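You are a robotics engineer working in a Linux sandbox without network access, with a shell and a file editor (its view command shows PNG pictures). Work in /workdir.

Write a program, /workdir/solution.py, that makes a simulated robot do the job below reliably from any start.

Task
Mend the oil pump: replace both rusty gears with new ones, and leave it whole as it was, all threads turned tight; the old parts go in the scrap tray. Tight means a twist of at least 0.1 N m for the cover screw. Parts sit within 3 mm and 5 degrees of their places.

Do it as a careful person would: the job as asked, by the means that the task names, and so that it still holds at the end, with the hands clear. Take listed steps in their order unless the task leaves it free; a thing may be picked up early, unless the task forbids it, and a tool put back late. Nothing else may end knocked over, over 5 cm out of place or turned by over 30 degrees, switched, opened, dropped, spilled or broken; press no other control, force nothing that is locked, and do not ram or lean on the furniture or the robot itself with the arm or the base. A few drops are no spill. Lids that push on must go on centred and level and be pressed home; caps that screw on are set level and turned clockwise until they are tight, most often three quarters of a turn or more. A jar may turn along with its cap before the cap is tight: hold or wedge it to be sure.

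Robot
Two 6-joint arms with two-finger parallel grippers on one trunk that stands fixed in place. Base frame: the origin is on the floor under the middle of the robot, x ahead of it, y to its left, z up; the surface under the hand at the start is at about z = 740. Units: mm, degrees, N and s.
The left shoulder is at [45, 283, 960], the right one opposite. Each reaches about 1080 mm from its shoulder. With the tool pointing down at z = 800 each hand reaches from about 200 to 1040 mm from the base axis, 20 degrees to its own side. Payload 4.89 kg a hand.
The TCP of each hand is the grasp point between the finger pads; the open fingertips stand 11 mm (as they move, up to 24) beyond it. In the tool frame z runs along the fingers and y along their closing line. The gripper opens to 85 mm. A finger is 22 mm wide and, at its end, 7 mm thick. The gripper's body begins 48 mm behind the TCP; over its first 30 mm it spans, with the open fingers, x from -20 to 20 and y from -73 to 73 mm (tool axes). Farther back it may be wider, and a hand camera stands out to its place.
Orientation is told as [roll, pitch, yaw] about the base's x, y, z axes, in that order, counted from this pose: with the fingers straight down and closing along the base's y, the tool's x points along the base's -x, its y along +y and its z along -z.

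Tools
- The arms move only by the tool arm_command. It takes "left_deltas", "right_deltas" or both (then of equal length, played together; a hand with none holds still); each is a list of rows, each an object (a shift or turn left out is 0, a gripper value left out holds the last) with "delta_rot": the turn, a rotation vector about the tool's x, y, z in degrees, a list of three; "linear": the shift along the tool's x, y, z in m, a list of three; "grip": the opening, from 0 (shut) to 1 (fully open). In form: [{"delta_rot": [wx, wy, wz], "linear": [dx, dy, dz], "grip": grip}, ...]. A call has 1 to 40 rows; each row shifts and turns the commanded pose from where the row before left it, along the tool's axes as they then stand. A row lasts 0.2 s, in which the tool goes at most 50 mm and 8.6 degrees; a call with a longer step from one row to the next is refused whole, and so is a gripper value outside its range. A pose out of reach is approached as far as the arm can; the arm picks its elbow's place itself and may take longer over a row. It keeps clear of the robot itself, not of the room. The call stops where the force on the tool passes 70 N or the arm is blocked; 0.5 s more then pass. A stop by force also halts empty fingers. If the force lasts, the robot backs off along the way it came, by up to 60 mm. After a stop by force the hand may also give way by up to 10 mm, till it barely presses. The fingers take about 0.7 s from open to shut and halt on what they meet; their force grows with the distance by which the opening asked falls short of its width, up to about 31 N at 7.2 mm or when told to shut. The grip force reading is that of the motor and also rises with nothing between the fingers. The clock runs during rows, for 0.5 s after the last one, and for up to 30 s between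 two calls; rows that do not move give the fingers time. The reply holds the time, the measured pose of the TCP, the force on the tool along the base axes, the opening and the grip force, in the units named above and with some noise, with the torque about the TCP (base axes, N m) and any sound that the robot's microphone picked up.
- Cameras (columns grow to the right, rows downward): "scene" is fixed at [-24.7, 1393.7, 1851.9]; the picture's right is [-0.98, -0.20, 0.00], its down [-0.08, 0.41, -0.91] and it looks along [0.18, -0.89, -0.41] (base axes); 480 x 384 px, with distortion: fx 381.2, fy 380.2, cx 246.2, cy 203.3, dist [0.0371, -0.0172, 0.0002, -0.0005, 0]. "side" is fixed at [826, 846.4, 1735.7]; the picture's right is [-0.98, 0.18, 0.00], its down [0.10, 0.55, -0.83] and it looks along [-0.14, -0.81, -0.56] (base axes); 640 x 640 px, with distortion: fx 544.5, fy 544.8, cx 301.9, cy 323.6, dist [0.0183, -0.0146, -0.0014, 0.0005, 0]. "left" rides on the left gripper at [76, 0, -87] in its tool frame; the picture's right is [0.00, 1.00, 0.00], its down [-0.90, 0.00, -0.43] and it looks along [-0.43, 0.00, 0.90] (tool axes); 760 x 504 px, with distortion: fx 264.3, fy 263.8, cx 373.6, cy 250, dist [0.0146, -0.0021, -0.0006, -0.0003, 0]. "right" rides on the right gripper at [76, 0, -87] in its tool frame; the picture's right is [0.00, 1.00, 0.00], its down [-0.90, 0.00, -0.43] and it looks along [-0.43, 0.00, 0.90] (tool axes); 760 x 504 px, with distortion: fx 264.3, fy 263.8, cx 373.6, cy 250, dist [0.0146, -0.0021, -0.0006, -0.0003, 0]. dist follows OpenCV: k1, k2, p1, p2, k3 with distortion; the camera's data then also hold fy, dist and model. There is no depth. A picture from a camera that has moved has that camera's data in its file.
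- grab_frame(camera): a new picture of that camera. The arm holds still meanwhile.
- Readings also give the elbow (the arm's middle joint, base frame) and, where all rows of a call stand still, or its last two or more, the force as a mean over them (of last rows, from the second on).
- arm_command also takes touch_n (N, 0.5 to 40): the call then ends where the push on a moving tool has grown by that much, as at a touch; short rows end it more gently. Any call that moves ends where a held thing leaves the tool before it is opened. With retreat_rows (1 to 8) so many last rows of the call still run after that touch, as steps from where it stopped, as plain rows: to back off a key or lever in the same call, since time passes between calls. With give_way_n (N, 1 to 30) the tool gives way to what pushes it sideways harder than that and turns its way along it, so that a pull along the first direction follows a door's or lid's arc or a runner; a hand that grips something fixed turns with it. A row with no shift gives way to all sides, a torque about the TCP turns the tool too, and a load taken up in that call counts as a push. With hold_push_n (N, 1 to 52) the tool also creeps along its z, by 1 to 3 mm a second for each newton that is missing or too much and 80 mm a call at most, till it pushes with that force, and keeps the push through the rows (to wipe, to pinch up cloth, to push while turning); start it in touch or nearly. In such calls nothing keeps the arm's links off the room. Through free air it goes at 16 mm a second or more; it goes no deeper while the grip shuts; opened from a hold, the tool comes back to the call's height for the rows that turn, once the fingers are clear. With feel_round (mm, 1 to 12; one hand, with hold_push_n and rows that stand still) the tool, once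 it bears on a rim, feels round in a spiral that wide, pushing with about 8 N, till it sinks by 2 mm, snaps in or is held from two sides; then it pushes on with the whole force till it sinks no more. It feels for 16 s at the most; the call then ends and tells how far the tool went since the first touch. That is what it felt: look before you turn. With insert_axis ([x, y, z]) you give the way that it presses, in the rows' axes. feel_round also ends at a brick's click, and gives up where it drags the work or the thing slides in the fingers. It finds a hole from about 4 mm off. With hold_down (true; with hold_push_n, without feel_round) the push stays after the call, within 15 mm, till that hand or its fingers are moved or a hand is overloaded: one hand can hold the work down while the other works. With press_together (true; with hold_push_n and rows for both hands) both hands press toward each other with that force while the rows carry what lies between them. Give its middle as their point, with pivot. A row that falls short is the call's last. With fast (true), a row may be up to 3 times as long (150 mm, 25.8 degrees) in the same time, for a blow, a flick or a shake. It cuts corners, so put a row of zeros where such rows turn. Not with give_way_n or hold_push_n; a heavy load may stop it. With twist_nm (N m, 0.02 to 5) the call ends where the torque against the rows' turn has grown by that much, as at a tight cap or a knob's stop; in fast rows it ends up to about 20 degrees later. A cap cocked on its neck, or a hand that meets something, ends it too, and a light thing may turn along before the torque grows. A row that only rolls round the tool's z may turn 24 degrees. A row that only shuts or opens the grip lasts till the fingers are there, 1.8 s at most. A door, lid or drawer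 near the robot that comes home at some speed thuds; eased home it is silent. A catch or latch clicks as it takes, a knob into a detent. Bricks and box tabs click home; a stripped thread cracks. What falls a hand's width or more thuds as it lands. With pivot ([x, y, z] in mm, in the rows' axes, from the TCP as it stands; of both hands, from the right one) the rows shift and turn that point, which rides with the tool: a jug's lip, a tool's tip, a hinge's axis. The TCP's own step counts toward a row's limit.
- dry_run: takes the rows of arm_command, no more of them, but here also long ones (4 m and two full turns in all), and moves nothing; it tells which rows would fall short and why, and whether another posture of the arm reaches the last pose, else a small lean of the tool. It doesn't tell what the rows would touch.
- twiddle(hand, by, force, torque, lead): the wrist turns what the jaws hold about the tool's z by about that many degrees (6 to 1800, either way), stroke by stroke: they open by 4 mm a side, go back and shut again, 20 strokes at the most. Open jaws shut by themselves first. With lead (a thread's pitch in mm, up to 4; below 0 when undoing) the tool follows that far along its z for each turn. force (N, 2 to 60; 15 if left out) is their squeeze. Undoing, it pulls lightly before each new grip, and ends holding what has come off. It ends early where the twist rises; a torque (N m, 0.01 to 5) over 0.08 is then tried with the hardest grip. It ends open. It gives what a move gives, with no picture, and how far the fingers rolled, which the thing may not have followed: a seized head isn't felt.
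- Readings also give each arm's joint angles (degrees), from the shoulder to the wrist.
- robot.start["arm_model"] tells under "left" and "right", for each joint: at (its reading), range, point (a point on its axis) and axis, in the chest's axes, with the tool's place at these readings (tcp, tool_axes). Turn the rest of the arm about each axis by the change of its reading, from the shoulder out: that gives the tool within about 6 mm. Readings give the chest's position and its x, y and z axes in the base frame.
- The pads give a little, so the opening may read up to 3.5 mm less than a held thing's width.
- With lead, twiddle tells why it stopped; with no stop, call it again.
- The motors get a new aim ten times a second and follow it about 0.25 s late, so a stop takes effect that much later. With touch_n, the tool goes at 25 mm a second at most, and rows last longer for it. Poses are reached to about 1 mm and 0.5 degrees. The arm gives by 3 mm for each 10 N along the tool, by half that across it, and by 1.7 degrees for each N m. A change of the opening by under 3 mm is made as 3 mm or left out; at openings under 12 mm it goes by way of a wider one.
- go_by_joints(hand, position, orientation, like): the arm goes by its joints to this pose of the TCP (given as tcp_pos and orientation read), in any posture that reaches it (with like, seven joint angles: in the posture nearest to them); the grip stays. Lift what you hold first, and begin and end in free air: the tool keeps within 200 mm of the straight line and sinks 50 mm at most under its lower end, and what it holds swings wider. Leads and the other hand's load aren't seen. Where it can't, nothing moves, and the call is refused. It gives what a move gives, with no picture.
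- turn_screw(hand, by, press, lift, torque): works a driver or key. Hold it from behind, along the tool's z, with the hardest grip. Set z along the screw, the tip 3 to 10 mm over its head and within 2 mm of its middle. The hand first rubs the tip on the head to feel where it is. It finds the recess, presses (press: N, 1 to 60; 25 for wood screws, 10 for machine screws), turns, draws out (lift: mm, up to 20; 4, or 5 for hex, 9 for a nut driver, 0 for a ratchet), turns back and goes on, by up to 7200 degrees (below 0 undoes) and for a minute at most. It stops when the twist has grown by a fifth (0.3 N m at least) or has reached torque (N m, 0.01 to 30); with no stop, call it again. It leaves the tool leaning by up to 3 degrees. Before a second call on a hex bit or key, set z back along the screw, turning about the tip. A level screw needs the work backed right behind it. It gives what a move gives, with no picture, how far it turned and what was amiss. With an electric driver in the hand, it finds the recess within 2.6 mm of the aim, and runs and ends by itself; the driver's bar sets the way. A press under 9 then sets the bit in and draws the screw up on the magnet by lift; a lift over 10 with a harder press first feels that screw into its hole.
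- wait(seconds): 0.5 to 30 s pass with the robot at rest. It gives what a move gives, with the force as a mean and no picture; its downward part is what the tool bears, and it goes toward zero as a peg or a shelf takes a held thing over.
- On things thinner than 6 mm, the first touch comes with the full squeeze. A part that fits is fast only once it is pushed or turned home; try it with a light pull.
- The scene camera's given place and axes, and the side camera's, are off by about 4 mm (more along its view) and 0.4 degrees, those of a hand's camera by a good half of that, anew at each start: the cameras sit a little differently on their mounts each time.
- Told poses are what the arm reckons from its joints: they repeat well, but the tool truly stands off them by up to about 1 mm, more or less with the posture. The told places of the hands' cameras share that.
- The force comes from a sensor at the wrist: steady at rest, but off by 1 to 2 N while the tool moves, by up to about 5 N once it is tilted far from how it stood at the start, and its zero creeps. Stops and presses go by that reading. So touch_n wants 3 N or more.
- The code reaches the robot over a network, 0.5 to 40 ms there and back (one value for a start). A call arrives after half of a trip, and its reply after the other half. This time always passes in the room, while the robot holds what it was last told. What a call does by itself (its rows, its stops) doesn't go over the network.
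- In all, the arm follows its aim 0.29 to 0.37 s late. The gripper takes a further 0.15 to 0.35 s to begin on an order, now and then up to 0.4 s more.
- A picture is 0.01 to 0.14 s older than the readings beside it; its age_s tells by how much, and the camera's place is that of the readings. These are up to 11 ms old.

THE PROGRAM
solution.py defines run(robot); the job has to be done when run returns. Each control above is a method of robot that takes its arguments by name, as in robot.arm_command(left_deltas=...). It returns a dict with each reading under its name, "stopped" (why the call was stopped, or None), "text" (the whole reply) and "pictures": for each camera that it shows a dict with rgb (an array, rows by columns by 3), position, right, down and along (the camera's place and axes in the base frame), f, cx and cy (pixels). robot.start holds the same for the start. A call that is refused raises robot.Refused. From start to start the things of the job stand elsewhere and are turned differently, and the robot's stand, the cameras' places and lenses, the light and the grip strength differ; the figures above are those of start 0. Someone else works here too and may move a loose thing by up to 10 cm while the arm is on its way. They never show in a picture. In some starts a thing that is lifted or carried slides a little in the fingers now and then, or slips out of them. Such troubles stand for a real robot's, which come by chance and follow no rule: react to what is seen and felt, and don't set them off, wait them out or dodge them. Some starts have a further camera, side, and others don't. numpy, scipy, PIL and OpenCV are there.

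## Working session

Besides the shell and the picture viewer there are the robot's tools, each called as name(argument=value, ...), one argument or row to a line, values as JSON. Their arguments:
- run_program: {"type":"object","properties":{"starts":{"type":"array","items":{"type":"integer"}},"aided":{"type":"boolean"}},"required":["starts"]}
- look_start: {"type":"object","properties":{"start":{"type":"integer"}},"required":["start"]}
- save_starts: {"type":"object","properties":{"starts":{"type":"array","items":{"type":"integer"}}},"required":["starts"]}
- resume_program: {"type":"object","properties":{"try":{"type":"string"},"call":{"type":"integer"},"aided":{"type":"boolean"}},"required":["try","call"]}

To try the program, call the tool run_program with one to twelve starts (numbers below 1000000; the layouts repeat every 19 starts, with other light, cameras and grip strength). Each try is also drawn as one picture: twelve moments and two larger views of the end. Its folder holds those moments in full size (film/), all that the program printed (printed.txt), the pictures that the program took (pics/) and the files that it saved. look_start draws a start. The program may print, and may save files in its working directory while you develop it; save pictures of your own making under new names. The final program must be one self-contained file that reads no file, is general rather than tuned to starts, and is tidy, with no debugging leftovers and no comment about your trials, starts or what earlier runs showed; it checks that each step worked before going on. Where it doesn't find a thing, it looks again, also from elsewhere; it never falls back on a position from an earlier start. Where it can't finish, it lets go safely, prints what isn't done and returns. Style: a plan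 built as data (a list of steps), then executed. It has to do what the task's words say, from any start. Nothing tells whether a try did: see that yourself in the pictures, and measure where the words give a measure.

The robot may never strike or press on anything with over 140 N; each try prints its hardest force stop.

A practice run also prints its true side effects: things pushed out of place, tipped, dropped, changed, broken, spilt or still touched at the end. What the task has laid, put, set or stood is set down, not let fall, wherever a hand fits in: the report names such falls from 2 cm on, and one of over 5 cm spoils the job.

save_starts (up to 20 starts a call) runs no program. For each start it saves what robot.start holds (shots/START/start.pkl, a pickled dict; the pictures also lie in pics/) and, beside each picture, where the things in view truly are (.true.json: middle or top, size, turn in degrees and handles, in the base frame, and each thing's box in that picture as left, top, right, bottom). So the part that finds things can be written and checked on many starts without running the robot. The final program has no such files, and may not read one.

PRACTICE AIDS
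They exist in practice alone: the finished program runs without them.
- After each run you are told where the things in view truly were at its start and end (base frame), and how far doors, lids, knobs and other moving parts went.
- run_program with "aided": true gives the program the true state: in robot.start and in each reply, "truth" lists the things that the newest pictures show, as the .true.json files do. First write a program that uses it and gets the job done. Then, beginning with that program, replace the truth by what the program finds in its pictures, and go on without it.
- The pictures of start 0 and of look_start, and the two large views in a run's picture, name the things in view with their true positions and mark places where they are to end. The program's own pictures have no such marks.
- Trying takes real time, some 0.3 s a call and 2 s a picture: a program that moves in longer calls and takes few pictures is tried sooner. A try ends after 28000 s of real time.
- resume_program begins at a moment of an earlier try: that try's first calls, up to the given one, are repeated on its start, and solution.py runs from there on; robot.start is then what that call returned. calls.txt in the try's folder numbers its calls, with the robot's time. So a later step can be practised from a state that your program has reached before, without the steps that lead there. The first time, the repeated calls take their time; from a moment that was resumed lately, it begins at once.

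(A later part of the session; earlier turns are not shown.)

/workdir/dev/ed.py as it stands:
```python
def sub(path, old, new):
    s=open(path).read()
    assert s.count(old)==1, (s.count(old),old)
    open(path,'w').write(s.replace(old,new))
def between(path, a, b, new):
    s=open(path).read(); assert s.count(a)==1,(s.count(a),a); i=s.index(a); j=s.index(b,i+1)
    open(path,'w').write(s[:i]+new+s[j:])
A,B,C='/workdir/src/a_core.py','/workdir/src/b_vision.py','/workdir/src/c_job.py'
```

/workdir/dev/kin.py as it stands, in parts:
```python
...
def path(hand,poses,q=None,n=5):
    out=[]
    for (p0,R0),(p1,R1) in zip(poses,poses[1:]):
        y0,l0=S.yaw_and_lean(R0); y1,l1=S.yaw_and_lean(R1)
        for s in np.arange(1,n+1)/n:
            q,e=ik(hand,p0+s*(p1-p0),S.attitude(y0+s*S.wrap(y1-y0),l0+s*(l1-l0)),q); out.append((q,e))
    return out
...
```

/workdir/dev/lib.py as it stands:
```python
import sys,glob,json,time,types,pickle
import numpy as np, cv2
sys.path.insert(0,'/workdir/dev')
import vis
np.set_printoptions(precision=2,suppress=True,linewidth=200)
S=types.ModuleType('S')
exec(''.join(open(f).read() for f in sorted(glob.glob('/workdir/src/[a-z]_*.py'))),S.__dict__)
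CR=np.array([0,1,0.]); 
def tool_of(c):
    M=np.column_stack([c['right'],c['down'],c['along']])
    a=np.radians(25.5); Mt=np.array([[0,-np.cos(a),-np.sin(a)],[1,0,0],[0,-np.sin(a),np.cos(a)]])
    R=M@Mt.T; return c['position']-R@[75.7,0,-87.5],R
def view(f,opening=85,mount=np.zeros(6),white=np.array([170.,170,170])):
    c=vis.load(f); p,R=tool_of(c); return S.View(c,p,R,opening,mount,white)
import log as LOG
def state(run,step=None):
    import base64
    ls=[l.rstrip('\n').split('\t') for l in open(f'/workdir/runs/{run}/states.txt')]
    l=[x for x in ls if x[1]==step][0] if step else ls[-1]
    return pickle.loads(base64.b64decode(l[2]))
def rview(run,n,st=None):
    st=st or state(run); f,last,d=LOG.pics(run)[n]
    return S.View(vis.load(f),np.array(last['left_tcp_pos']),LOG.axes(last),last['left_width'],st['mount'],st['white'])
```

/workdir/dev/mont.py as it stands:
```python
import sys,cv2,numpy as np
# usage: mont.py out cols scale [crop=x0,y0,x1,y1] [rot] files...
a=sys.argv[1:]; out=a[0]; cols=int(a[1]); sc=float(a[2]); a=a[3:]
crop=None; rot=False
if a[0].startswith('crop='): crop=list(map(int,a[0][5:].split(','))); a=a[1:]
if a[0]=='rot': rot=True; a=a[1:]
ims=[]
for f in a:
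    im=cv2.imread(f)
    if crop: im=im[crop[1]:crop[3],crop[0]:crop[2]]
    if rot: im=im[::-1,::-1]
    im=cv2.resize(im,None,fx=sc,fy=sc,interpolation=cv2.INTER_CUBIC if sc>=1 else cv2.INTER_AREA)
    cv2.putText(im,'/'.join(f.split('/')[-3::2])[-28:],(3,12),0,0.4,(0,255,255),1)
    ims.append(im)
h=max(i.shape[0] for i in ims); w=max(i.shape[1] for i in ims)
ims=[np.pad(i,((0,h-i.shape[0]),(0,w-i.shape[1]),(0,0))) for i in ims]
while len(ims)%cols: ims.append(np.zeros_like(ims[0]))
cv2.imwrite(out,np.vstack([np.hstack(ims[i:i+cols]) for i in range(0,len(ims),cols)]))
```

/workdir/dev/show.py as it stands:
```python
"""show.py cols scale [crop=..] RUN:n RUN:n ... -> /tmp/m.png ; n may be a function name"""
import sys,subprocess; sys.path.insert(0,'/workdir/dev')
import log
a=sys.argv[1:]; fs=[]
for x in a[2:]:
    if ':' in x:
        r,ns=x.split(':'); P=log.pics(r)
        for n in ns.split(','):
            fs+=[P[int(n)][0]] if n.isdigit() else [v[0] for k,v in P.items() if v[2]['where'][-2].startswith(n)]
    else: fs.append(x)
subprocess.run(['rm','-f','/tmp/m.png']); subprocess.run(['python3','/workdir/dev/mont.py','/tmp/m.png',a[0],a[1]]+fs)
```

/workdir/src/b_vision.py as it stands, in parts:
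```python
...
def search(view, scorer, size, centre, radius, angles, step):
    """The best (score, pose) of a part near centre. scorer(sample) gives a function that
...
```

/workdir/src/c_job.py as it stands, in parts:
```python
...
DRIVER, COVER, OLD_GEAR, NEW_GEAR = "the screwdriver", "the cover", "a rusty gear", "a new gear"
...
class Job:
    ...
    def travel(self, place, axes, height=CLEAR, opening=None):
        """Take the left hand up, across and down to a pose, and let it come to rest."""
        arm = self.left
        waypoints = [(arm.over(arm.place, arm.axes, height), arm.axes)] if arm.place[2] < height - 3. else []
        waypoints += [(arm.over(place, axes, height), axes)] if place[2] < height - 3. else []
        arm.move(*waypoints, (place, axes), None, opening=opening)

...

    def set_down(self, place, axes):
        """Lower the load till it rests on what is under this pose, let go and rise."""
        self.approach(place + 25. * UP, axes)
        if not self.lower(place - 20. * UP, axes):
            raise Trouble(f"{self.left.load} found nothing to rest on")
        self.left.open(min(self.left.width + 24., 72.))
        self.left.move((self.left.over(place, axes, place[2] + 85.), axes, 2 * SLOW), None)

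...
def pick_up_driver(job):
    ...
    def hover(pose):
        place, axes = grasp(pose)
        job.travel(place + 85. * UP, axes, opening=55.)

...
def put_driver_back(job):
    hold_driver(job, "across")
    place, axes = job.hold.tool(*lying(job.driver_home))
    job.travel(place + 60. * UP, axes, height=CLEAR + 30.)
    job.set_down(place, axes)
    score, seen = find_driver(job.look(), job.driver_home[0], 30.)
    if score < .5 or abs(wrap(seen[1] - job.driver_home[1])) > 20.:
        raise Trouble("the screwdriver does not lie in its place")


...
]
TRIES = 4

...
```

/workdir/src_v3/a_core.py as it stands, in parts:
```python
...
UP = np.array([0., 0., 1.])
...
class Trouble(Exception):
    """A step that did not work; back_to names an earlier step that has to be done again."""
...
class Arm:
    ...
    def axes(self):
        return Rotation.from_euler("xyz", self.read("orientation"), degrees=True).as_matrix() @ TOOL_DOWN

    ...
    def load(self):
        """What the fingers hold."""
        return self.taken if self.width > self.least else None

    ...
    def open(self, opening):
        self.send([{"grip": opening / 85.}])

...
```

run_program(
  starts=[126,127,128,129,130,131,132,116,118,121,115,123],
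  aided=true,
)

```text
start 126: the program ran to its end; ended at 1005 s after 375 calls; force stops 0; side effects: none; picture: runs/028_start126/film.png
truly, at the start (base frame, mm): new gear middle [729.0, 101.0, 768.0], turned 25.0 degrees; new gear middle [623.0, 17.0, 768.0], turned 117.0 degrees; pump cover middle [725.0, -38.0, 810.0], turned -135.0 degrees; cover screw middle [738.0, 7.0, 800.0], turned -135.0 degrees; cover screw middle [770.0, -26.0, 800.0], turned -135.0 degrees; cover screw middle [697.0, -66.0, 800.0], turned -135.0 degrees; scrap tray top [561.0, -93.0, 744.0], turned -164.0 degrees; leaflet middle [826.0, -224.0, 873.0], turned -133.0 degrees; scrap tray middle [561.0, -93.0, 755.0], turned -164.0 degrees; stubby screwdriver middle [792.0, 208.0, 756.0], turned -96.0 degrees; screw block middle [821.0, 104.0, 747.0], turned -140.0 degrees
truly, at the end (base frame, mm): new gear middle [739.0, -25.0, 784.0], turned 45.0 degrees; new gear middle [717.0, -46.0, 784.0], turned 172.0 degrees; pump cover middle [726.0, -38.0, 810.0], turned -136.0 degrees; cover screw middle [738.0, 7.0, 800.0], turned 92.0 degrees; cover screw middle [770.0, -26.0, 800.0], turned 90.0 degrees; cover screw middle [697.0, -66.0, 800.0], turned 81.0 degrees; rusty gear middle [560.0, -69.0, 761.0], turned -79.0 degrees; rusty gear middle [573.0, -122.0, 761.0], turned -74.0 degrees; scrap tray top [561.0, -93.0, 744.0], turned -164.0 degrees; stubby screwdriver middle [796.0, 207.0, 756.0], turned -98.0 degrees; screw block middle [821.0, 104.0, 747.0], turned -140.0 degrees; leaflet middle [826.0, -224.0, 873.0], turned -133.0 degrees; precombustion cup middle [940.0, 333.0, 749.0], turned -75.0 degrees; gear block middle [920.0, 91.0,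 755.0], turned -139.0 degrees; scrap tray middle [561.0, -93.0, 755.0], turned -164.0 degrees; precombustion cup middle [995.0, 373.0, 749.0], turned -155.0 degrees
The pump is mended.
calls 375 real 1788 s

start 127: the program ran to its end; ended at 1067 s after 407 calls; force stops 0; side effects: none; picture: runs/028_start127/film.png
truly, at the start (base frame, mm): new gear middle [1012.0, 200.0, 768.0], turned 13.0 degrees; new gear middle [741.0, 24.0, 768.0], turned 135.0 degrees; pump cover middle [796.0, -38.0, 810.0], turned -135.0 degrees; cover screw middle [808.0, 7.0, 800.0], turned -135.0 degrees; cover screw middle [841.0, -26.0, 800.0], turned -135.0 degrees; cover screw middle [768.0, -66.0, 800.0], turned -135.0 degrees; scrap tray top [642.0, -77.0, 744.0], turned -149.0 degrees; leaflet middle [880.0, -253.0, 873.0], turned -137.0 degrees; scrap tray middle [642.0, -77.0, 755.0], turned -149.0 degrees; stubby screwdriver middle [843.0, 197.0, 756.0], turned -106.0 degrees
truly, at the end (base frame, mm): new gear middle [788.0, -46.0, 784.0], turned 27.0 degrees; pump cover middle [797.0, -38.0, 810.0], turned -134.0 degrees; cover screw middle [808.0, 7.0, 800.0], turned 76.0 degrees; cover screw middle [841.0, -26.0, 800.0], turned 90.0 degrees; cover screw middle [768.0, -66.0, 800.0], turned 121.0 degrees; rusty gear middle [635.0, -51.0, 761.0], turned -61.0 degrees; rusty gear middle [668.0, -99.0, 761.0], turned -64.0 degrees; scrap tray top [642.0, -77.0, 744.0], turned -149.0 degrees; stubby screwdriver middle [847.0, 200.0, 756.0], turned -106.0 degrees; leaflet middle [880.0, -253.0, 873.0], turned -137.0 degrees; screw block middle [903.0, 97.0, 747.0], turned -138.0 degrees; precombustion cup middle [1011.0, 333.0, 749.0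], turned -75.0 degrees; scrap tray middle [642.0, -77.0, 755.0], turned -149.0 degrees; gear block middle [1024.0, 30.0, 755.0], turned -122.0 degrees; precombustion cup middle [1065.0, 373.0, 749.0], turned -155.0 degrees; precombustion cup middle [1101.0, 425.0, 749.0], turned -100.0 degrees
tighten screw 3: the screwdriver has shifted in the hand
   at call 338 t 908
tighten screw 3: the screwdriver does not sit straight in the hand
   at call 350 t 931
The pump is mended.
calls 407 real 1880 s

start 128: the program ran to its end; ended at 1023 s after 387 calls; force stops 0; side effects: none; picture: runs/028_start128/film.png
truly, at the start (base frame, mm): new gear middle [886.0, 16.0, 768.0], turned 109.0 degrees; new gear middle [1024.0, 296.0, 768.0], turned 132.0 degrees; pump cover middle [796.0, 33.0, 810.0], turned -135.0 degrees; cover screw middle [808.0, 77.0, 800.0], turned -135.0 degrees; cover screw middle [841.0, 45.0, 800.0], turned -135.0 degrees; cover screw middle [768.0, 4.0, 800.0], turned -135.0 degrees; scrap tray top [651.0, -36.0, 744.0], turned -148.0 degrees; stubby screwdriver middle [753.0, 152.0, 756.0], turned -162.0 degrees; scrap tray middle [651.0, -36.0, 755.0], turned -148.0 degrees; screw block middle [899.0, 215.0, 747.0], turned -146.0 degrees
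truly, at the end (base frame, mm): new gear middle [810.0, 46.0, 784.0], turned 153.0 degrees; new gear middle [788.0, 25.0, 784.0], turned 135.0 degrees; pump cover middle [796.0, 32.0, 810.0], turned -136.0 degrees; cover screw middle [808.0, 77.0, 800.0], turned 93.0 degrees; cover screw middle [841.0, 45.0, 800.0], turned -101.0 degrees; cover screw middle [768.0, 4.0, 800.0], turned 97.0 degrees; rusty gear middle [635.0, -4.0, 761.0], turned 122.0 degrees; rusty gear middle [673.0, -57.0, 761.0], turned -57.0 degrees; scrap tray top [651.0, -36.0, 744.0], turned -148.0 degrees; stubby screwdriver middle [755.0, 150.0, 756.0], turned -164.0 degrees; screw block middle [899.0, 215.0, 747.0], turned -146.0 degrees; gear block middle [961.0, 111.0, 755.0], turned -146.0 degrees; scrap tray middle [651.0, -36.0, 755.0], turned -148.0 degrees; leaflet middle [948.0, -123.0, 873.0], turned -136.0 degrees; precombustion cup middle [1011.0, 404.0, 749.0], turned -75.0 degrees
The pump is mended.
calls 387 real 1830 s

start 129: the program ran to its end; ended at 1000 s after 370 calls; force stops 0; side effects: none; picture: runs/028_start129/film.png
truly, at the start (base frame, mm): new gear middle [789.0, 145.0, 768.0], turned -141.0 degrees; new gear middle [743.0, 79.0, 768.0], turned 14.0 degrees; pump cover middle [796.0, 33.0, 810.0], turned -135.0 degrees; cover screw middle [808.0, 77.0, 800.0], turned -135.0 degrees; cover screw middle [841.0, 45.0, 800.0], turned -135.0 degrees; cover screw middle [768.0, 4.0, 800.0], turned -135.0 degrees; scrap tray top [640.0, -98.0, 744.0], turned -128.0 degrees; stubby screwdriver middle [840.0, 277.0, 756.0], turned -118.0 degrees; scrap tray middle [640.0, -98.0, 755.0], turned -128.0 degrees; screw block middle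 [912.0, 205.0, 747.0], turned -131.0 degrees; precombustion cup middle [1011.0, 404.0, 749.0], turned -75.0 degrees; leaflet middle [940.0, -96.0, 873.0], turned -133.0 degrees
truly, at the end (base frame, mm): new gear middle [810.0, 46.0, 784.0], turned -99.0 degrees; new gear middle [788.0, 25.0, 784.0], turned 32.0 degrees; pump cover middle [797.0, 33.0, 810.0], turned -135.0 degrees; cover screw middle [808.0, 77.0, 800.0], turned 102.0 degrees; cover screw middle [841.0, 45.0, 800.0], turned 94.0 degrees; cover screw middle [768.0, 4.0, 800.0], turned 88.0 degrees; rusty gear middle [619.0, -74.0, 762.0], turned -130.0 degrees; rusty gear middle [670.0, -110.0, 761.0], turned -21.0 degrees; scrap tray top [640.0, -98.0, 744.0], turned -128.0 degrees; stubby screwdriver middle [843.0, 277.0, 756.0], turned -119.0 degrees; screw block middle [912.0, 205.0, 747.0], turned -131.0 degrees; scrap tray middle [640.0, -98.0, 755.0], turned -128.0 degrees; precombustion cup middle [1011.0, 404.0, 749.0], turned -75.0 degrees; gear block middle [954.0, 124.0, 755.0], turned -135.0 degrees; leaflet middle [940.0, -96.0, 873.0], turned -133.0 degrees
The pump is mended.
calls 370 real 1793 s

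start 130: the program ran to its end; ended at 1022 s after 383 calls; force stops 0; side effects: none; picture: runs/028_start130/film.png
truly, at the start (base frame, mm): new gear middle [912.0, 52.0, 768.0], turned 24.0 degrees; new gear middle [772.0, 151.0, 768.0], turned -136.0 degrees; pump cover middle [796.0, 33.0, 810.0], turned -135.0 degrees; cover screw middle [808.0, 77.0, 800.0], turned -135.0 degrees; scrap tray top [695.0, -86.0, 744.0], turned -133.0 degrees; scrap tray middle [695.0, -86.0, 755.0], turned -133.0 degrees; leaflet middle [939.0, -128.0, 873.0], turned -136.0 degrees
truly, at the end (base frame, mm): new gear middle [788.0, 24.0, 784.0], turned 63.0 degrees; new gear middle [810.0, 46.0, 784.0], turned -99.0 degrees; pump cover middle [797.0, 32.0, 810.0], turned -135.0 degrees; cover screw middle [808.0, 77.0, 800.0], turned 93.0 degrees; cover screw middle [841.0, 45.0, 800.0], turned 80.0 degrees; cover screw middle [768.0, 4.0, 800.0], turned 89.0 degrees; rusty gear middle [680.0, -62.0, 761.0], turned -43.0 degrees; rusty gear middle [727.0, -99.0, 761.0], turned -47.0 degrees; scrap tray top [695.0, -86.0, 744.0], turned -133.0 degrees; stubby screwdriver middle [874.0, 274.0, 756.0], turned -155.0 degrees; screw block middle [933.0, 222.0, 747.0], turned -131.0 degrees; precombustion cup middle [1011.0, 404.0, 749.0], turned -75.0 degrees; gear block middle [985.0, 133.0, 755.0], turned -129.0 degrees; scrap tray middle [695.0, -86.0, 755.0], turned -133.0 degrees; leaflet middle [939.0, -128.0, 873.0], turned -136.0 degrees; precombustion cup middle [1065.0, 443.0, 749.0], turned -155.0 degrees
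take up the screwdriver: the screwdriver slipped out of the left hand
   at call 18 t 30
tighten screw 1: the screwdriver has shifted in the hand
   at call 310 t 819
The pump is mended.
calls 383 real 1841 s

start 131: the program ran to its end; ended at 1017 s after 367 calls; force stops 0; side effects: none; picture: runs/028_start131/film.png
truly, at the start (base frame, mm): new gear middle [756.0, 63.0, 768.0], turned 125.0 degrees; new gear middle [829.0, 136.0, 768.0], turned -124.0 degrees; pump cover middle [867.0, 33.0, 810.0], turned -135.0 degrees; cover screw middle [879.0, 77.0, 800.0], turned -135.0 degrees; cover screw middle [911.0, 45.0, 800.0], turned -135.0 degrees; cover screw middle [839.0, 4.0, 800.0], turned -135.0 degrees; scrap tray top [684.0, -20.0, 744.0], turned -142.0 degrees; scrap tray middle [684.0, -20.0, 755.0], turned -142.0 degrees; pin drawer middle [582.0, -624.0, 779.0], slid to 0.0 (shut 0.0, open 326.0)
truly, at the end (base frame, mm): new gear middle [859.0, 25.0, 784.0], turned 172.0 degrees; new gear middle [881.0, 46.0, 784.0], turned -99.0 degrees; pump cover middle [867.0, 32.0, 810.0], turned -135.0 degrees; cover screw middle [879.0, 77.0, 800.0], turned -7.0 degrees; cover screw middle [911.0, 45.0, 800.0], turned 95.0 degrees; cover screw middle [839.0, 4.0, 800.0], turned 77.0 degrees; rusty gear middle [669.0, 3.0, 761.0], turned -54.0 degrees; rusty gear middle [704.0, -45.0, 761.0], turned -54.0 degrees; scrap tray top [684.0, -20.0, 744.0], turned -142.0 degrees; stubby screwdriver middle [918.0, 278.0, 756.0], turned -131.0 degrees; screw block middle [945.0, 196.0, 747.0], turned -133.0 degrees; precombustion cup middle [1081.0, 404.0, 749.0], turned -75.0 degrees; gear block middle [1041.0, 136.0, 755.0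], turned -141.0 degrees; precombustion cup middle [1136.0, 443.0, 749.0], turned -155.0 degrees; scrap tray middle [684.0, -20.0, 755.0], turned -142.0 degrees; leaflet middle [1055.0, -76.0, 873.0], turned -133.0 degrees
truly, parts that move: pin drawer slides from 0 (shut) to 326 (open) mm: 0 at the start, 0 to 0 on the way, 0 at the end
The pump is mended.
calls 367 real 1813 s

start 132: the program ran to its end; ended at 993 s after 374 calls; force stops 0; side effects: none; picture: runs/028_start132/film.png
truly, at the start (base frame, mm): new gear middle [811.0, 87.0, 768.0], turned -47.0 degrees; new gear middle [737.0, 61.0, 768.0], turned 136.0 degrees; pump cover middle [796.0, -38.0, 810.0], turned -135.0 degrees; cover screw middle [808.0, 6.0, 800.0], turned -135.0 degrees; cover screw middle [841.0, -26.0, 800.0], turned -135.0 degrees; cover screw middle [768.0, -66.0, 800.0], turned -135.0 degrees; scrap tray top [628.0, -64.0, 744.0], turned -143.0 degrees; leaflet middle [894.0, -248.0, 873.0], turned -134.0 degrees; scrap tray middle [628.0, -64.0, 755.0], turned -143.0 degrees; rod heater timer middle [870.0, -764.0, 1050.0], turned to 0.0 degrees (shut 0.0, open 90.0)
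truly, at the end (base frame, mm): new gear middle [810.0, -25.0, 784.0], turned -27.0 degrees; new gear middle [788.0, -46.0, 784.0], turned 171.0 degrees; pump cover middle [797.0, -38.0, 810.0], turned -135.0 degrees; cover screw middle [808.0, 6.0, 800.0], turned 76.0 degrees; cover screw middle [841.0, -26.0, 800.0], turned 84.0 degrees; cover screw middle [768.0, -66.0, 800.0], turned 95.0 degrees; rusty gear middle [620.0, -39.0, 761.0], turned -55.0 degrees; rusty gear middle [654.0, -84.0, 761.0], turned -56.0 degrees; scrap tray top [628.0, -64.0, 744.0], turned -143.0 degrees; stubby screwdriver middle [880.0, 207.0, 756.0], turned -160.0 degrees; screw block middle [905.0, 129.0, 747.0], turned -138.0 degrees; leaflet middle [894.0, -248.0, 873.0], turned -134.0 degrees; precombustion cup middle [1011.0, 333.0, 749.0], turned -75.0 degrees; gear block middle [961.0, 61.0, 755.0], turned -125.0 degrees; precombustion cup middle [1065.0, 372.0, 749.0], turned -155.0 degrees; scrap tray middle [628.0, -64.0, 755.0], turned -143.0 degrees
truly, parts that move: rod heater timer turns from 0 (shut) to 90 (open) degrees: 0 at the start, 0 to 0 on the way, 0 at the end
The pump is mended.
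calls 374 real 1857 s

start 116: the program ran to its end; ended at 1044 s after 385 calls; force stops 0; side effects: none; picture: runs/028_start116/film.png
truly, at the start (base frame, mm): new gear middle [1023.0, 128.0, 768.0], turned 175.0 degrees; new gear middle [653.0, -22.0, 768.0], turned -53.0 degrees; pump cover middle [761.0, -73.0, 810.0], turned -135.0 degrees; cover screw middle [773.0, -29.0, 800.0], turned -135.0 degrees; cover screw middle [805.0, -61.0, 800.0], turned -135.0 degrees; cover screw middle [733.0, -102.0, 800.0], turned -135.0 degrees; scrap tray top [629.0, -159.0, 744.0], turned -152.0 degrees; scrap tray middle [629.0, -159.0, 755.0], turned -152.0 degrees; stubby screwdriver middle [746.0, 65.0, 756.0], turned -114.0 degrees; leaflet middle [890.0, -225.0, 873.0], turned -134.0 degrees
truly, at the end (base frame, mm): new gear middle [753.0, -82.0, 784.0], turned -147.0 degrees; new gear middle [774.0, -60.0, 784.0], turned -28.0 degrees; pump cover middle [760.0, -74.0, 810.0], turned -135.0 degrees; cover screw middle [773.0, -29.0, 800.0], turned -17.0 degrees; cover screw middle [805.0, -61.0, 800.0], turned 72.0 degrees; cover screw middle [733.0, -102.0, 800.0], turned 88.0 degrees; rusty gear middle [614.0, -126.0, 761.0], turned 123.0 degrees; rusty gear middle [651.0, -183.0, 761.0], turned -61.0 degrees; scrap tray top [629.0, -159.0, 744.0], turned -152.0 degrees; stubby screwdriver middle [749.0, 64.0, 756.0], turned -116.0 degrees; screw block middle [875.0, 124.0, 747.0], turned -145.0 degrees; gear block middle [935.0, 50.0, 755.0], turned -134.0 degrees; scrap tray middle [629.0, -159.0, 755.0], turned -152.0 degrees; leaflet middle [890.0, -225.0, 873.0], turned -134.0 degrees; precombustion cup middle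 [975.0, 298.0, 749.0], turned -75.0 degrees; precombustion cup middle [1030.0, 337.0, 749.0], turned -155.0 degrees
The pump is mended.
calls 385 real 1851 s

start 118: the program ran to its end; ended at 1028 s after 381 calls; force stops 0; side effects: none; picture: runs/028_start118/film.png
truly, at the start (base frame, mm): new gear middle [801.0, 155.0, 768.0], turned -60.0 degrees; new gear middle [720.0, 136.0, 768.0], turned -55.0 degrees; pump cover middle [796.0, 33.0, 810.0], turned -135.0 degrees; cover screw middle [808.0, 77.0, 800.0], turned -135.0 degrees; cover screw middle [841.0, 45.0, 800.0], turned -135.0 degrees; cover screw middle [768.0, 4.0, 800.0], turned -135.0 degrees; scrap tray top [607.0, -36.0, 744.0], turned -144.0 degrees; scrap tray middle [607.0, -36.0, 755.0], turned -144.0 degrees; stubby screwdriver middle [866.0, 284.0, 756.0], turned -135.0 degrees; screw block middle [899.0, 223.0, 747.0], turned -139.0 degrees
truly, at the end (base frame, mm): new gear middle [810.0, 46.0, 784.0], turned -29.0 degrees; new gear middle [788.0, 25.0, 784.0], turned -46.0 degrees; pump cover middle [796.0, 33.0, 810.0], turned -135.0 degrees; cover screw middle [808.0, 77.0, 800.0], turned 102.0 degrees; cover screw middle [841.0, 45.0, 800.0], turned 100.0 degrees; cover screw middle [768.0, 4.0, 800.0], turned 75.0 degrees; rusty gear middle [590.0, -2.0, 761.0], turned 130.0 degrees; rusty gear middle [633.0, -60.0, 761.0], turned -60.0 degrees; scrap tray top [607.0, -36.0, 744.0], turned -144.0 degrees; stubby screwdriver middle [869.0, 282.0, 756.0], turned -137.0 degrees; screw block middle [899.0, 223.0, 747.0], turned -139.0 degrees; precombustion cup middle [1011.0, 404.0, 749.0], turned -75.0 degrees; gear block middle [979.0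, 147.0, 755.0], turned -141.0 degrees; precombustion cup middle [1065.0, 443.0, 749.0], turned -155.0 degrees; scrap tray middle [607.0, -36.0, 755.0], turned -144.0 degrees; leaflet middle [956.0, -101.0, 873.0], turned -132.0 degrees
The pump is mended.
calls 381 real 1937 s

start 121: the program ran to its end; ended at 992 s after 374 calls; force stops 0; side effects: none; picture: runs/028_start121/film.png
truly, at the start (base frame, mm): new gear middle [668.0, 114.0, 768.0], turned -10.0 degrees; new gear middle [596.0, -25.0, 768.0], turned -27.0 degrees; pump cover middle [725.0, -38.0, 810.0], turned -135.0 degrees; cover screw middle [738.0, 6.0, 800.0], turned -135.0 degrees; cover screw middle [770.0, -26.0, 800.0], turned -135.0 degrees; cover screw middle [697.0, -66.0, 800.0], turned -135.0 degrees; scrap tray top [561.0, -148.0, 744.0], turned -123.0 degrees; leaflet middle [850.0, -213.0, 873.0], turned -133.0 degrees; stubby screwdriver middle [761.0, 168.0, 756.0], turned -118.0 degrees; scrap tray middle [561.0, -148.0, 755.0], turned -123.0 degrees; screw block middle [830.0, 117.0, 747.0], turned -135.0 degrees
truly, at the end (base frame, mm): new gear middle [718.0, -46.0, 784.0], turned 29.0 degrees; new gear middle [739.0, -24.0, 784.0], turned 9.0 degrees; pump cover middle [726.0, -38.0, 810.0], turned -135.0 degrees; cover screw middle [738.0, 6.0, 800.0], turned 74.0 degrees; cover screw middle [770.0, -26.0, 800.0], turned 73.0 degrees; cover screw middle [697.0, -66.0, 800.0], turned 68.0 degrees; rusty gear middle [532.0, -123.0, 761.0], turned 150.0 degrees; rusty gear middle [590.0, -163.0, 761.0], turned -38.0 degrees; scrap tray top [561.0, -148.0, 744.0], turned -123.0 degrees; stubby screwdriver middle [766.0, 171.0,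 756.0], turned -119.0 degrees; screw block middle [830.0, 117.0, 747.0], turned -135.0 degrees; gear block middle [903.0, 73.0, 755.0], turned -143.0 degrees; scrap tray middle [561.0, -148.0, 755.0], turned -123.0 degrees; leaflet middle [850.0, -213.0, 873.0], turned -133.0 degrees; precombustion cup middle [940.0, 333.0, 749.0], turned -75.0 degrees; precombustion cup middle [995.0, 372.0, 749.0], turned -155.0 degrees
The pump is mended.
calls 374 real 1792 s

start 115: the program ran to its end; ended at 1000 s after 368 calls; force stops 0; side effects: none; picture: runs/028_start115/film.png
truly, at the start (base frame, mm): new gear middle [708.0, 43.0, 768.0], turned -159.0 degrees; new gear middle [978.0, 203.0, 768.0], turned 134.0 degrees; pump cover middle [761.0, -3.0, 810.0], turned -135.0 degrees; cover screw middle [773.0, 42.0, 800.0], turned -135.0 degrees; cover screw middle [805.0, 9.0, 800.0], turned -135.0 degrees; cover screw middle [733.0, -31.0, 800.0], turned -135.0 degrees; scrap tray top [631.0, -123.0, 744.0], turned -139.0 degrees; scrap tray middle [631.0, -123.0, 755.0], turned -139.0 degrees; leaflet middle [868.0, -171.0, 873.0], turned -136.0 degrees; stubby screwdriver middle [837.0, 207.0, 756.0], turned -137.0 degrees; screw block middle [870.0, 156.0, 747.0], turned -135.0 degrees
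truly, at the end (base frame, mm): new gear middle [774.0, 11.0, 784.0], turned -135.0 degrees; new gear middle [753.0, -11.0, 784.0], turned 136.0 degrees; pump cover middle [761.0, -3.0, 810.0], turned -135.0 degrees; cover screw middle [773.0, 42.0, 800.0], turned -12.0 degrees; cover screw middle [805.0, 9.0, 800.0], turned 2.0 degrees; cover screw middle [733.0, -31.0, 800.0], turned 87.0 degrees; rusty gear middle [609.0, -94.0, 761.0], turned 131.0 degrees; rusty gear middle [660.0, -144.0, 761.0], turned -53.0 degrees; scrap tray top [631.0, -123.0, 744.0], turned -139.0 degrees; stubby screwdriver middle [839.0, 206.0, 756.0], turned -139.0 degrees; screw block middle [867.0, 156.0, 747.0], turned -143.0 degrees; gear block middle [923.0, 106.0, 755.0], turned -139.0 degrees; scrap tray middle [631.0, -123.0, 755.0], turned -139.0 degrees; leaflet middle [868.0, -171.0, 873.0], turned -136.0 degrees; precombustion cup middle [975.0, 369.0, 749.0], turned -75.0 degrees; precombustion cup middle [1030.0, 408.0, 749.0], turned -155.0 degrees
The pump is mended.
calls 368 real 1849 s

start 123: the program ran to its end; ended at 991 s after 362 calls; force stops 0; side effects: none; picture: runs/028_start123/film.png
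truly, at the start (base frame, mm): new gear middle [736.0, 95.0, 768.0], turned 102.0 degrees; new gear middle [678.0, 27.0, 768.0], turned 3.0 degrees; pump cover middle [796.0, -38.0, 810.0], turned -135.0 degrees; cover screw middle [841.0, -26.0, 800.0], turned -135.0 degrees; cover screw middle [768.0, -66.0, 800.0], turned -135.0 degrees; scrap tray top [611.0, -134.0, 744.0], turned -124.0 degrees; scrap tray middle [611.0, -134.0, 755.0], turned -124.0 degrees
truly, at the end (base frame, mm): new gear middle [810.0, -25.0, 784.0], turned 118.0 degrees; new gear middle [788.0, -46.0, 784.0], turned 27.0 degrees; pump cover middle [797.0, -38.0, 810.0], turned -135.0 degrees; cover screw middle [808.0, 6.0, 800.0], turned 98.0 degrees; cover screw middle [841.0, -26.0, 800.0], turned 75.0 degrees; cover screw middle [768.0, -66.0, 800.0], turned 71.0 degrees; rusty gear middle [580.0, -109.0, 761.0], turned 155.0 degrees; rusty gear middle [643.0, -145.0, 761.0], turned -32.0 degrees; scrap tray top [611.0, -134.0, 744.0], turned -124.0 degrees; stubby screwdriver middle [895.0, 186.0, 756.0], turned -135.0 degrees; screw block middle [887.0, 100.0, 747.0], turned -139.0 degrees; gear block middle [965.0, 67.0, 755.0], turned -130.0 degrees; precombustion cup middle [1011.0, 333.0, 749.0], turned -75.0 degrees; leaflet middle [906.0, -200.0, 873.0], turned -135.0 degrees; precombustion cup middle [1065.0, 372.0, 749.0], turned -155.0 degrees; scrap tray middle [611.0, -134.0, 755.0], turned -124.0 degrees
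The pump is mended.
calls 362 real 1863 s
```

```bash
cd /workdir && cat > dev/t_tight.py <<'EOF'
import sys; sys.path.insert(0,'/workdir/dev')
from lib import *
for run in sorted(x.split('/')[-1] for p in sys.argv[1:] for x in glob.glob('/workdir/runs/'+p+'*')):
    L=LOG.load(run); out={}; snd=[]
    zero=np.zeros(3); prev=None
    for d in L:
        if 'left_tcp_pos' not in d: continue
        w=[x.split(':')[0] for x in d['where']]
        if 'lower' in w and prev: zero=np.array(prev['left_ft_torque'])
        prev=d
        for t in d['text']:
            if any(k in t for k in('crack','thud','click','heard','sound')): snd.append((d['n'],t[:50]))
        if d['step'].startswith('tighten') and ('stroke' in w or 'is_tight' in w):
            tw=-(np.array(d['left_ft_torque'])-zero)@LOG.axes(d)[:,2]
            o=out.setdefault(d['step'][-1],[])
            if tw>.08 or 'is_tight' in w: o.append('%.2f%s'%(tw,'*' if 'is_tight' in w else ''))
    st=state(run)
    print(run,' | '.join(' '.join(v) for v in out.values()),'z',st['screws'][:,2] if st['screws'] is not None else '',snd[:4])
EOF
python3 dev/t_tight.py 028; python3 dev/t_topple.py 028 | cut -c1-200
```

```text
028_start115 0.57 | 0.02* 0.36* | 0.00* 0.32* z [806.7 807.  806.7] []
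028_start116 0.52 | 0.53 | 0.03* 0.38* z [806.9 806.8 806.7] []
028_start118 0.01* 0.37* | 0.11* 0.36* | 0.47 z [806.9 806.8 806.6] []
028_start121 0.46 | 0.49 | 0.44 z [807.  806.9 806.7] []
028_start123 0.33* | 0.43 | 0.54 z [806.5 806.6 806.6] []
028_start126 0.03* 0.38* | 0.04* 0.36* | 0.01* 0.27* z [806.9 806.7 806.7] []
028_start127 0.53 | 0.00* 0.34* | 0.04* 0.37* z [806.7 806.7 807. ] []
028_start128 0.00* 0.37* | 0.52 | 0.31* z [807.  806.9 806.9] []
028_start129 0.01* 0.33* | 0.00* 0.34* | 0.06* 0.43* z [806.9 806.9 807. ] []
028_start130 0.05* 0.38* | 0.54 | 0.07* 0.37* z [807.  806.4 806.7] []
028_start131 0.52 | 0.07* 0.39* | 0.52 z [806.7 806.8 806.7] []
028_start132 0.51 | 0.17* 0.40* | 0.26* z [807.1 806.6 806.9] []
115 17 take up the screwdriver ['pick', 'take'] screw block [870. 156. 747.] -> [863. 162. 747.] tilt 0 tcp [856. 225. 767.]
115 365 put the screwdriver back ['set_down', 'open'] screw block [863. 162. 747.] -> [867. 156. 747.] tilt 0 tcp [856. 224. 766.]
129 189 fit new gear 1 ['insert_gear', 'travel'] new gear [789. 145. 818.] -> [743.  79. 768.] tilt 0 tcp [807.  42. 875.]
130 18 take up the screwdriver ['pick_up_driver', 'lift'] stubby screwdriver [873. 276. 756.] -> [867. 280. 756.] tilt 22 tcp [896. 287. 811.]
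```

```bash
cd /workdir && python3 dev/t_slide.py 028 | cut -c1-160; for r in 128 115; do grep feel runs/028_start$r/notes.txt | tail -36 | awk '{printf "%s:%s ", $1,$4}'; echo; done
```

```text
028_start115 0
028_start116 0
028_start118 0
028_start121 4
    93 measure_t>travel drv d[ 0.5  0.3 -2.8] w33.6>33.2 moved 50 tilt 84>83
    212 insert_ge>travel new d[-1.4  0.   1.9] w11.9>11.5 moved 172 tilt 2>0
    333 measure_t>travel drv d[ 0.9  0.2 -4.3] w33.2>33.2 moved 52 tilt 84>83
    358 give_driv>travel drv d[-1.9 -0.  -5.7] w33.6>33.9 moved 137 tilt 83>81
028_start123 1
    308 come>travel drv d[ 0.1  2.1 -0.2] w33.2>33.2 moved 47 tilt 83>83
028_start126 0
028_start127 3
    122 give_driv>travel drv d[-2.3  1.1 -4.1] w33.3>33.7 moved 172 tilt 83>80
    331 come>travel drv d[-0.2 -1.2 -4.1] w33.7>34.3 moved 38 tilt 83>83
    392 give_driv>travel drv d[-0.8 -0.2 -3.8] w33.7>33.3 moved 178 tilt 82>79
028_start128 8
    269 come>travel drv d[-0.7 -2.   0. ] w33.3>33.3 moved 46 tilt 83>83
    284 come>travel drv d[-0.5 -2.2 -0.2] w33.3>33.3 moved 44 tilt 83>83
    298 come>travel drv d[-0.7 -2.6  0.1] w33.3>33.3 moved 42 tilt 83>83
    308 measure_t>travel drv d[-1.4  1.7 -0.2] w33.3>33.3 moved 46 tilt 83>83
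    312 come>travel drv d[ 0.9 -1.9 -0.2] w33.3>33.3 moved 43 tilt 83>83
    335 come>travel drv d[-0.9 -2.3  0.5] w33.3>33.3 moved 45 tilt 83>83
    351 measure_t>travel drv d[ 1.5  1.5 -0.2] w33.3>33.3 moved 52 tilt 83>83
028_start129 2
    19 give_driv>travel drv d[-1.4  0.2  2.2] w35.7>35.7 moved 399 tilt 0>74
    269 measure_t>travel drv d[-0.3 -1.2 -4.7] w33.6>33.3 moved 49 tilt 83>84
028_start130 2
    18 SLIP pick_up_driver>lift from [896.3 287.9 765.4] at [896.3 286.7 811.1] stubby screwdriver
    264 measure_t>travel drv d[ 1.   0.4 -2.4] w33.2>33.2 moved 49 tilt 84>82
028_start131 0
028_start132 7
    65 measure_t>travel drv d[ 2.2  1.3 -0.5] w33.6>33.6 moved 50 tilt 83>83
    96 measure_t>travel drv d[ 2.1  1.8 -0. ] w33.6>33.6 moved 48 tilt 82>83
    128 give_driv>travel drv d[ 2.2  1.  -0.4] w33.3>33.3 moved 173 tilt 83>79
    294 measure_t>travel drv d[ 0.9  1.9 -0.1] w33.3>33.3 moved 45 tilt 83>82
    314 measure_t>travel drv d[ 2.2 -0.2  0.4] w33.3>33.3 moved 53 tilt 83>83
    318 come>travel drv d[-2.1 -0.8 -0.3] w33.3>33.3 moved 47 tilt 82>83
    341 come>travel drv d[-1.8 -0.9  0.5] w33.3>33.3 moved 40 tilt 83>83
317:809.90 318:809.81 319:809.10 320:809.10 321:808.40 322:808.40 323:807.60 324:808.51 325:807.20 326:806.90 327:807.00 338:810.50 339:810.29 340:809.89 341:809.80 342:808.79 343:808.89 344:808.19 345:808.10 346:807.69 347:807.49 348:806.89 349:806.90 357:812.10 358:810.90 359:810.10 360:810.20 361:809.10 362:809.10 363:808.40 364:808.50 365:807.90 366:807.70 367:807.10 368:807.00 369:806.90 
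295:809.80 296:809.70 297:809.10 298:808.90 299:808.60 300:808.20 301:807.50 302:807.50 303:806.79 304:806.69 313:811.20 314:810.91 315:810.31 316:810.01 317:809.60 318:809.40 319:809.00 320:808.40 321:808.00 322:807.90 323:807.10 324:807.00 325:807.00 336:810.70 337:810.70 338:809.79 339:809.70 340:809.09 341:809.00 342:808.40 343:809.20 344:807.80 345:807.40 346:807.00 347:806.80 348:806.70 
```

```bash
cd /workdir && python3 dev/log.py 028_start115 11 19 | cut -c1-220; python3 dev/log.py 028_start115 361 368 | cut -c1-220; python3 dev/show.py 2 1 028_start115:14,367
```

```text
11 19 aim>travel [835.3  79.3 913.2] [  0   0 -45] F [ 0.9  0.3 -0.5] w 85.1 85.1 
12    pic er>seek>sightings>look_at>look
      # find_driver 0.859321 (([837.36, 208.55, 757. ]), (-138.0))
13 22 hover>travel [856.5 224.8 850.1] [ 0  0 42] F [0.3 0.6 0.5] w 55.2 85.1 
14    pic river>pick_up_driver>seek>look
      # find_driver 0.860625 (([836.76, 207.75, 757. ]), (-138.0))
15 24 hold_driver>pick_up_driver [856.1 225.6 820.5] [ 0  0 42] F [0.7 0.1 0. ] w 55.2 85.1 
16 27 pick_up_driver>pick>approach [856.  225.3 766.9] [ 0  0 42] F [-0.6  1.   3.8] w 55.7 85.1 drv[26.4 -0.8 10.9]y-137t0 
17 29 ld_driver>pick_up_driver>pick>take [856.4 225.2 766.6] [ 0  0 42] F [0.3 0.8 4. ] w 35.3 85.1 drv[26.6 -0.6  9.7]y-138t3 
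18 31 pick_up_driver>lift [855.9 224.9 809.5] [ 0  0 42] F [ 0.9  0.2 -1.7] w 35.3 85.1 drv[26.7 -0.  10.6]y-138t3 
19 34 give_driver_to_right_hand>travel [637.3  14.8 986.2] [-61 -53   5] F [4.4 1.9 2.5] w 35.3 85.1 drv[26.7 -0.4 10.9]y-176t74 
361 984 _driver_from_right_hand>part_hands [636.9  14.9 986.4] [-62 -52   6] F [3.6 2.1 4.6] w 33.9 40.0 drv[24.9  0.2  8.9]y-176t79 
362 988 put_driver_back>travel [856.3 223.8 824.7] [ 0  0 42] F [0.3 0.9 0.9] w 33.9 40.0 drv[25.6  0.4  9.8]y-139t11 
363 990 put_driver_back>set_down>approach [855.4 224.6 790.6] [ 0  0 42] F [-0.3  0.8  0.2] w 33.9 40.0 drv[24.8 -0.1  9.6]y-139t11 
364 995 put_driver_back>set_down>lower [855.5 224.4 766.5] [ 0  0 42] F [0.5 0.3 1.3] w 33.9 40.0 drv[24.7  0.1  9.5]y-139t11 stopped in row 23 (left hand): the force on the tool changed by as much as was asked; the 
365 996 put_driver_back>set_down>open [855.5 224.4 766.5] [ 0  0 42] F [0.2 0.4 0.4] w 58.0 40.0 drv[24.6 -2.7 10.5]y-139t0 
366 998 put_driver_back>set_down [855.  225.  850.3] [ 0  0 42] F [0.8 0.2 0.1] w 58.0 40.0 
367    pic put_driver_back>look
      # find_driver 0.8789629 (([838.76, 205.75, 757. ]), (-141.0))
368 1000 draw_back [855.1 224.9 991.5] [ 0  0 42] F [ 0.3  0.4 -0.7] w 58.0 40.0 
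```

View /tmp/m.png

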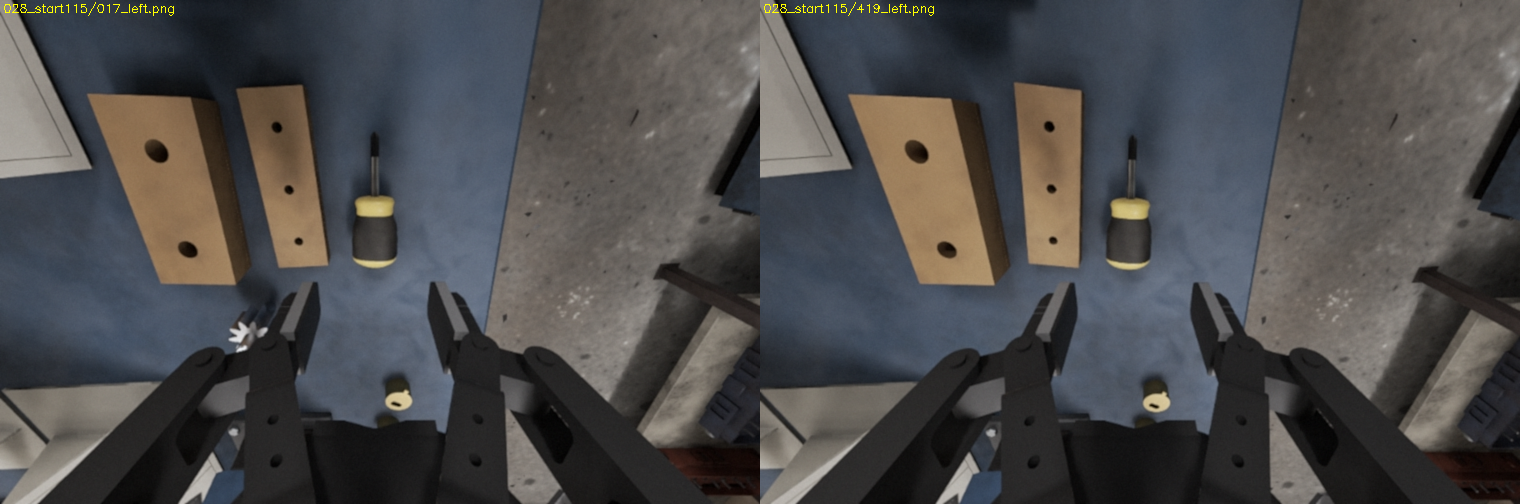

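```bash
cd /workdir && python3 - <<'EOF'
import sys; sys.path.insert(0,'/workdir/dev')
from ed import *
sub(C,"job.travel(place + 85. * UP, axes, opening=55.)","job.travel(place + 85. * UP, axes, opening=47.)")
sub(C,"def set_down(self, place, axes):","def set_down(self, place, axes, gap=24.):")
sub(C,"self.left.open(min(self.left.width + 24., 72.))","self.left.open(min(self.left.width + gap, 72.))")
sub(C,"""    job.set_down(place, axes)
    score, seen = find_driver""","""    job.set_down(place, axes, gap=13.)
    score, seen = find_driver""")
sub(C,"TRIES = 4","TRIES = 5")
EOF
cat > dev/x_drop.py <<'EOF'
import os as _os, re as _re, zlib as _zl
_KINDS=[(COVER,'take the cover off',1),(COVER,'take the cover off',3),(NEW_GEAR,'fit new gear 1',0),(NEW_GEAR,'fit new gear 2',1),
        (OLD_GEAR,'scrap rusty gear 1',0),(COVER,'put the cover on',1),(NEW_GEAR,'fit new gear 1',3),(OLD_GEAR,'scrap rusty gear 2',2),
        (DRIVER,'undo screw 1',1),(COVER,'take the cover off',0),(NEW_GEAR,'fit new gear 2',0),(OLD_GEAR,'scrap rusty gear 1',3)]
_send, _done = Arm.send, []
def _kind(arm):
    m=_re.search(r'start(\d+)',_os.getcwd())
    k=int(m.group(1)) if m else _zl.crc32(repr(arm.arms.robot.start['left_tcp_pos']).encode())
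    return _KINDS[k%len(_KINDS)]
def _s(self, rows, **o):
    name,step,row=_kind(self)
    if not _done and self.load==name and self.arms.robot.step==step and sum(np.linalg.norm(r.get('linear',[0])) for r in rows)>.09:
        _done.append(1); print('DROP',name,step,row)
        rows=[dict(r) for r in rows[:row+2]]; rows[row]['grip']=(self.width+20)/85.
        self.arms.reading=self.arms.robot.arm_command(**{self.hand+'_deltas':rows+[{},{}]})
        self.arms.reading=self.arms.robot.arm_command(**{self.hand+'_deltas':[{'grip':0.}]})
        self.taken=None
        raise Trouble('dropped')
    return _send(self, rows, **o)
Arm.send=_s
EOF
python3 dev/build.py to "put the cover on" exp dev/x_drop.py
```

```text
UNDEFINED i in top
unused reach in calibrate
unused heads in misses
```

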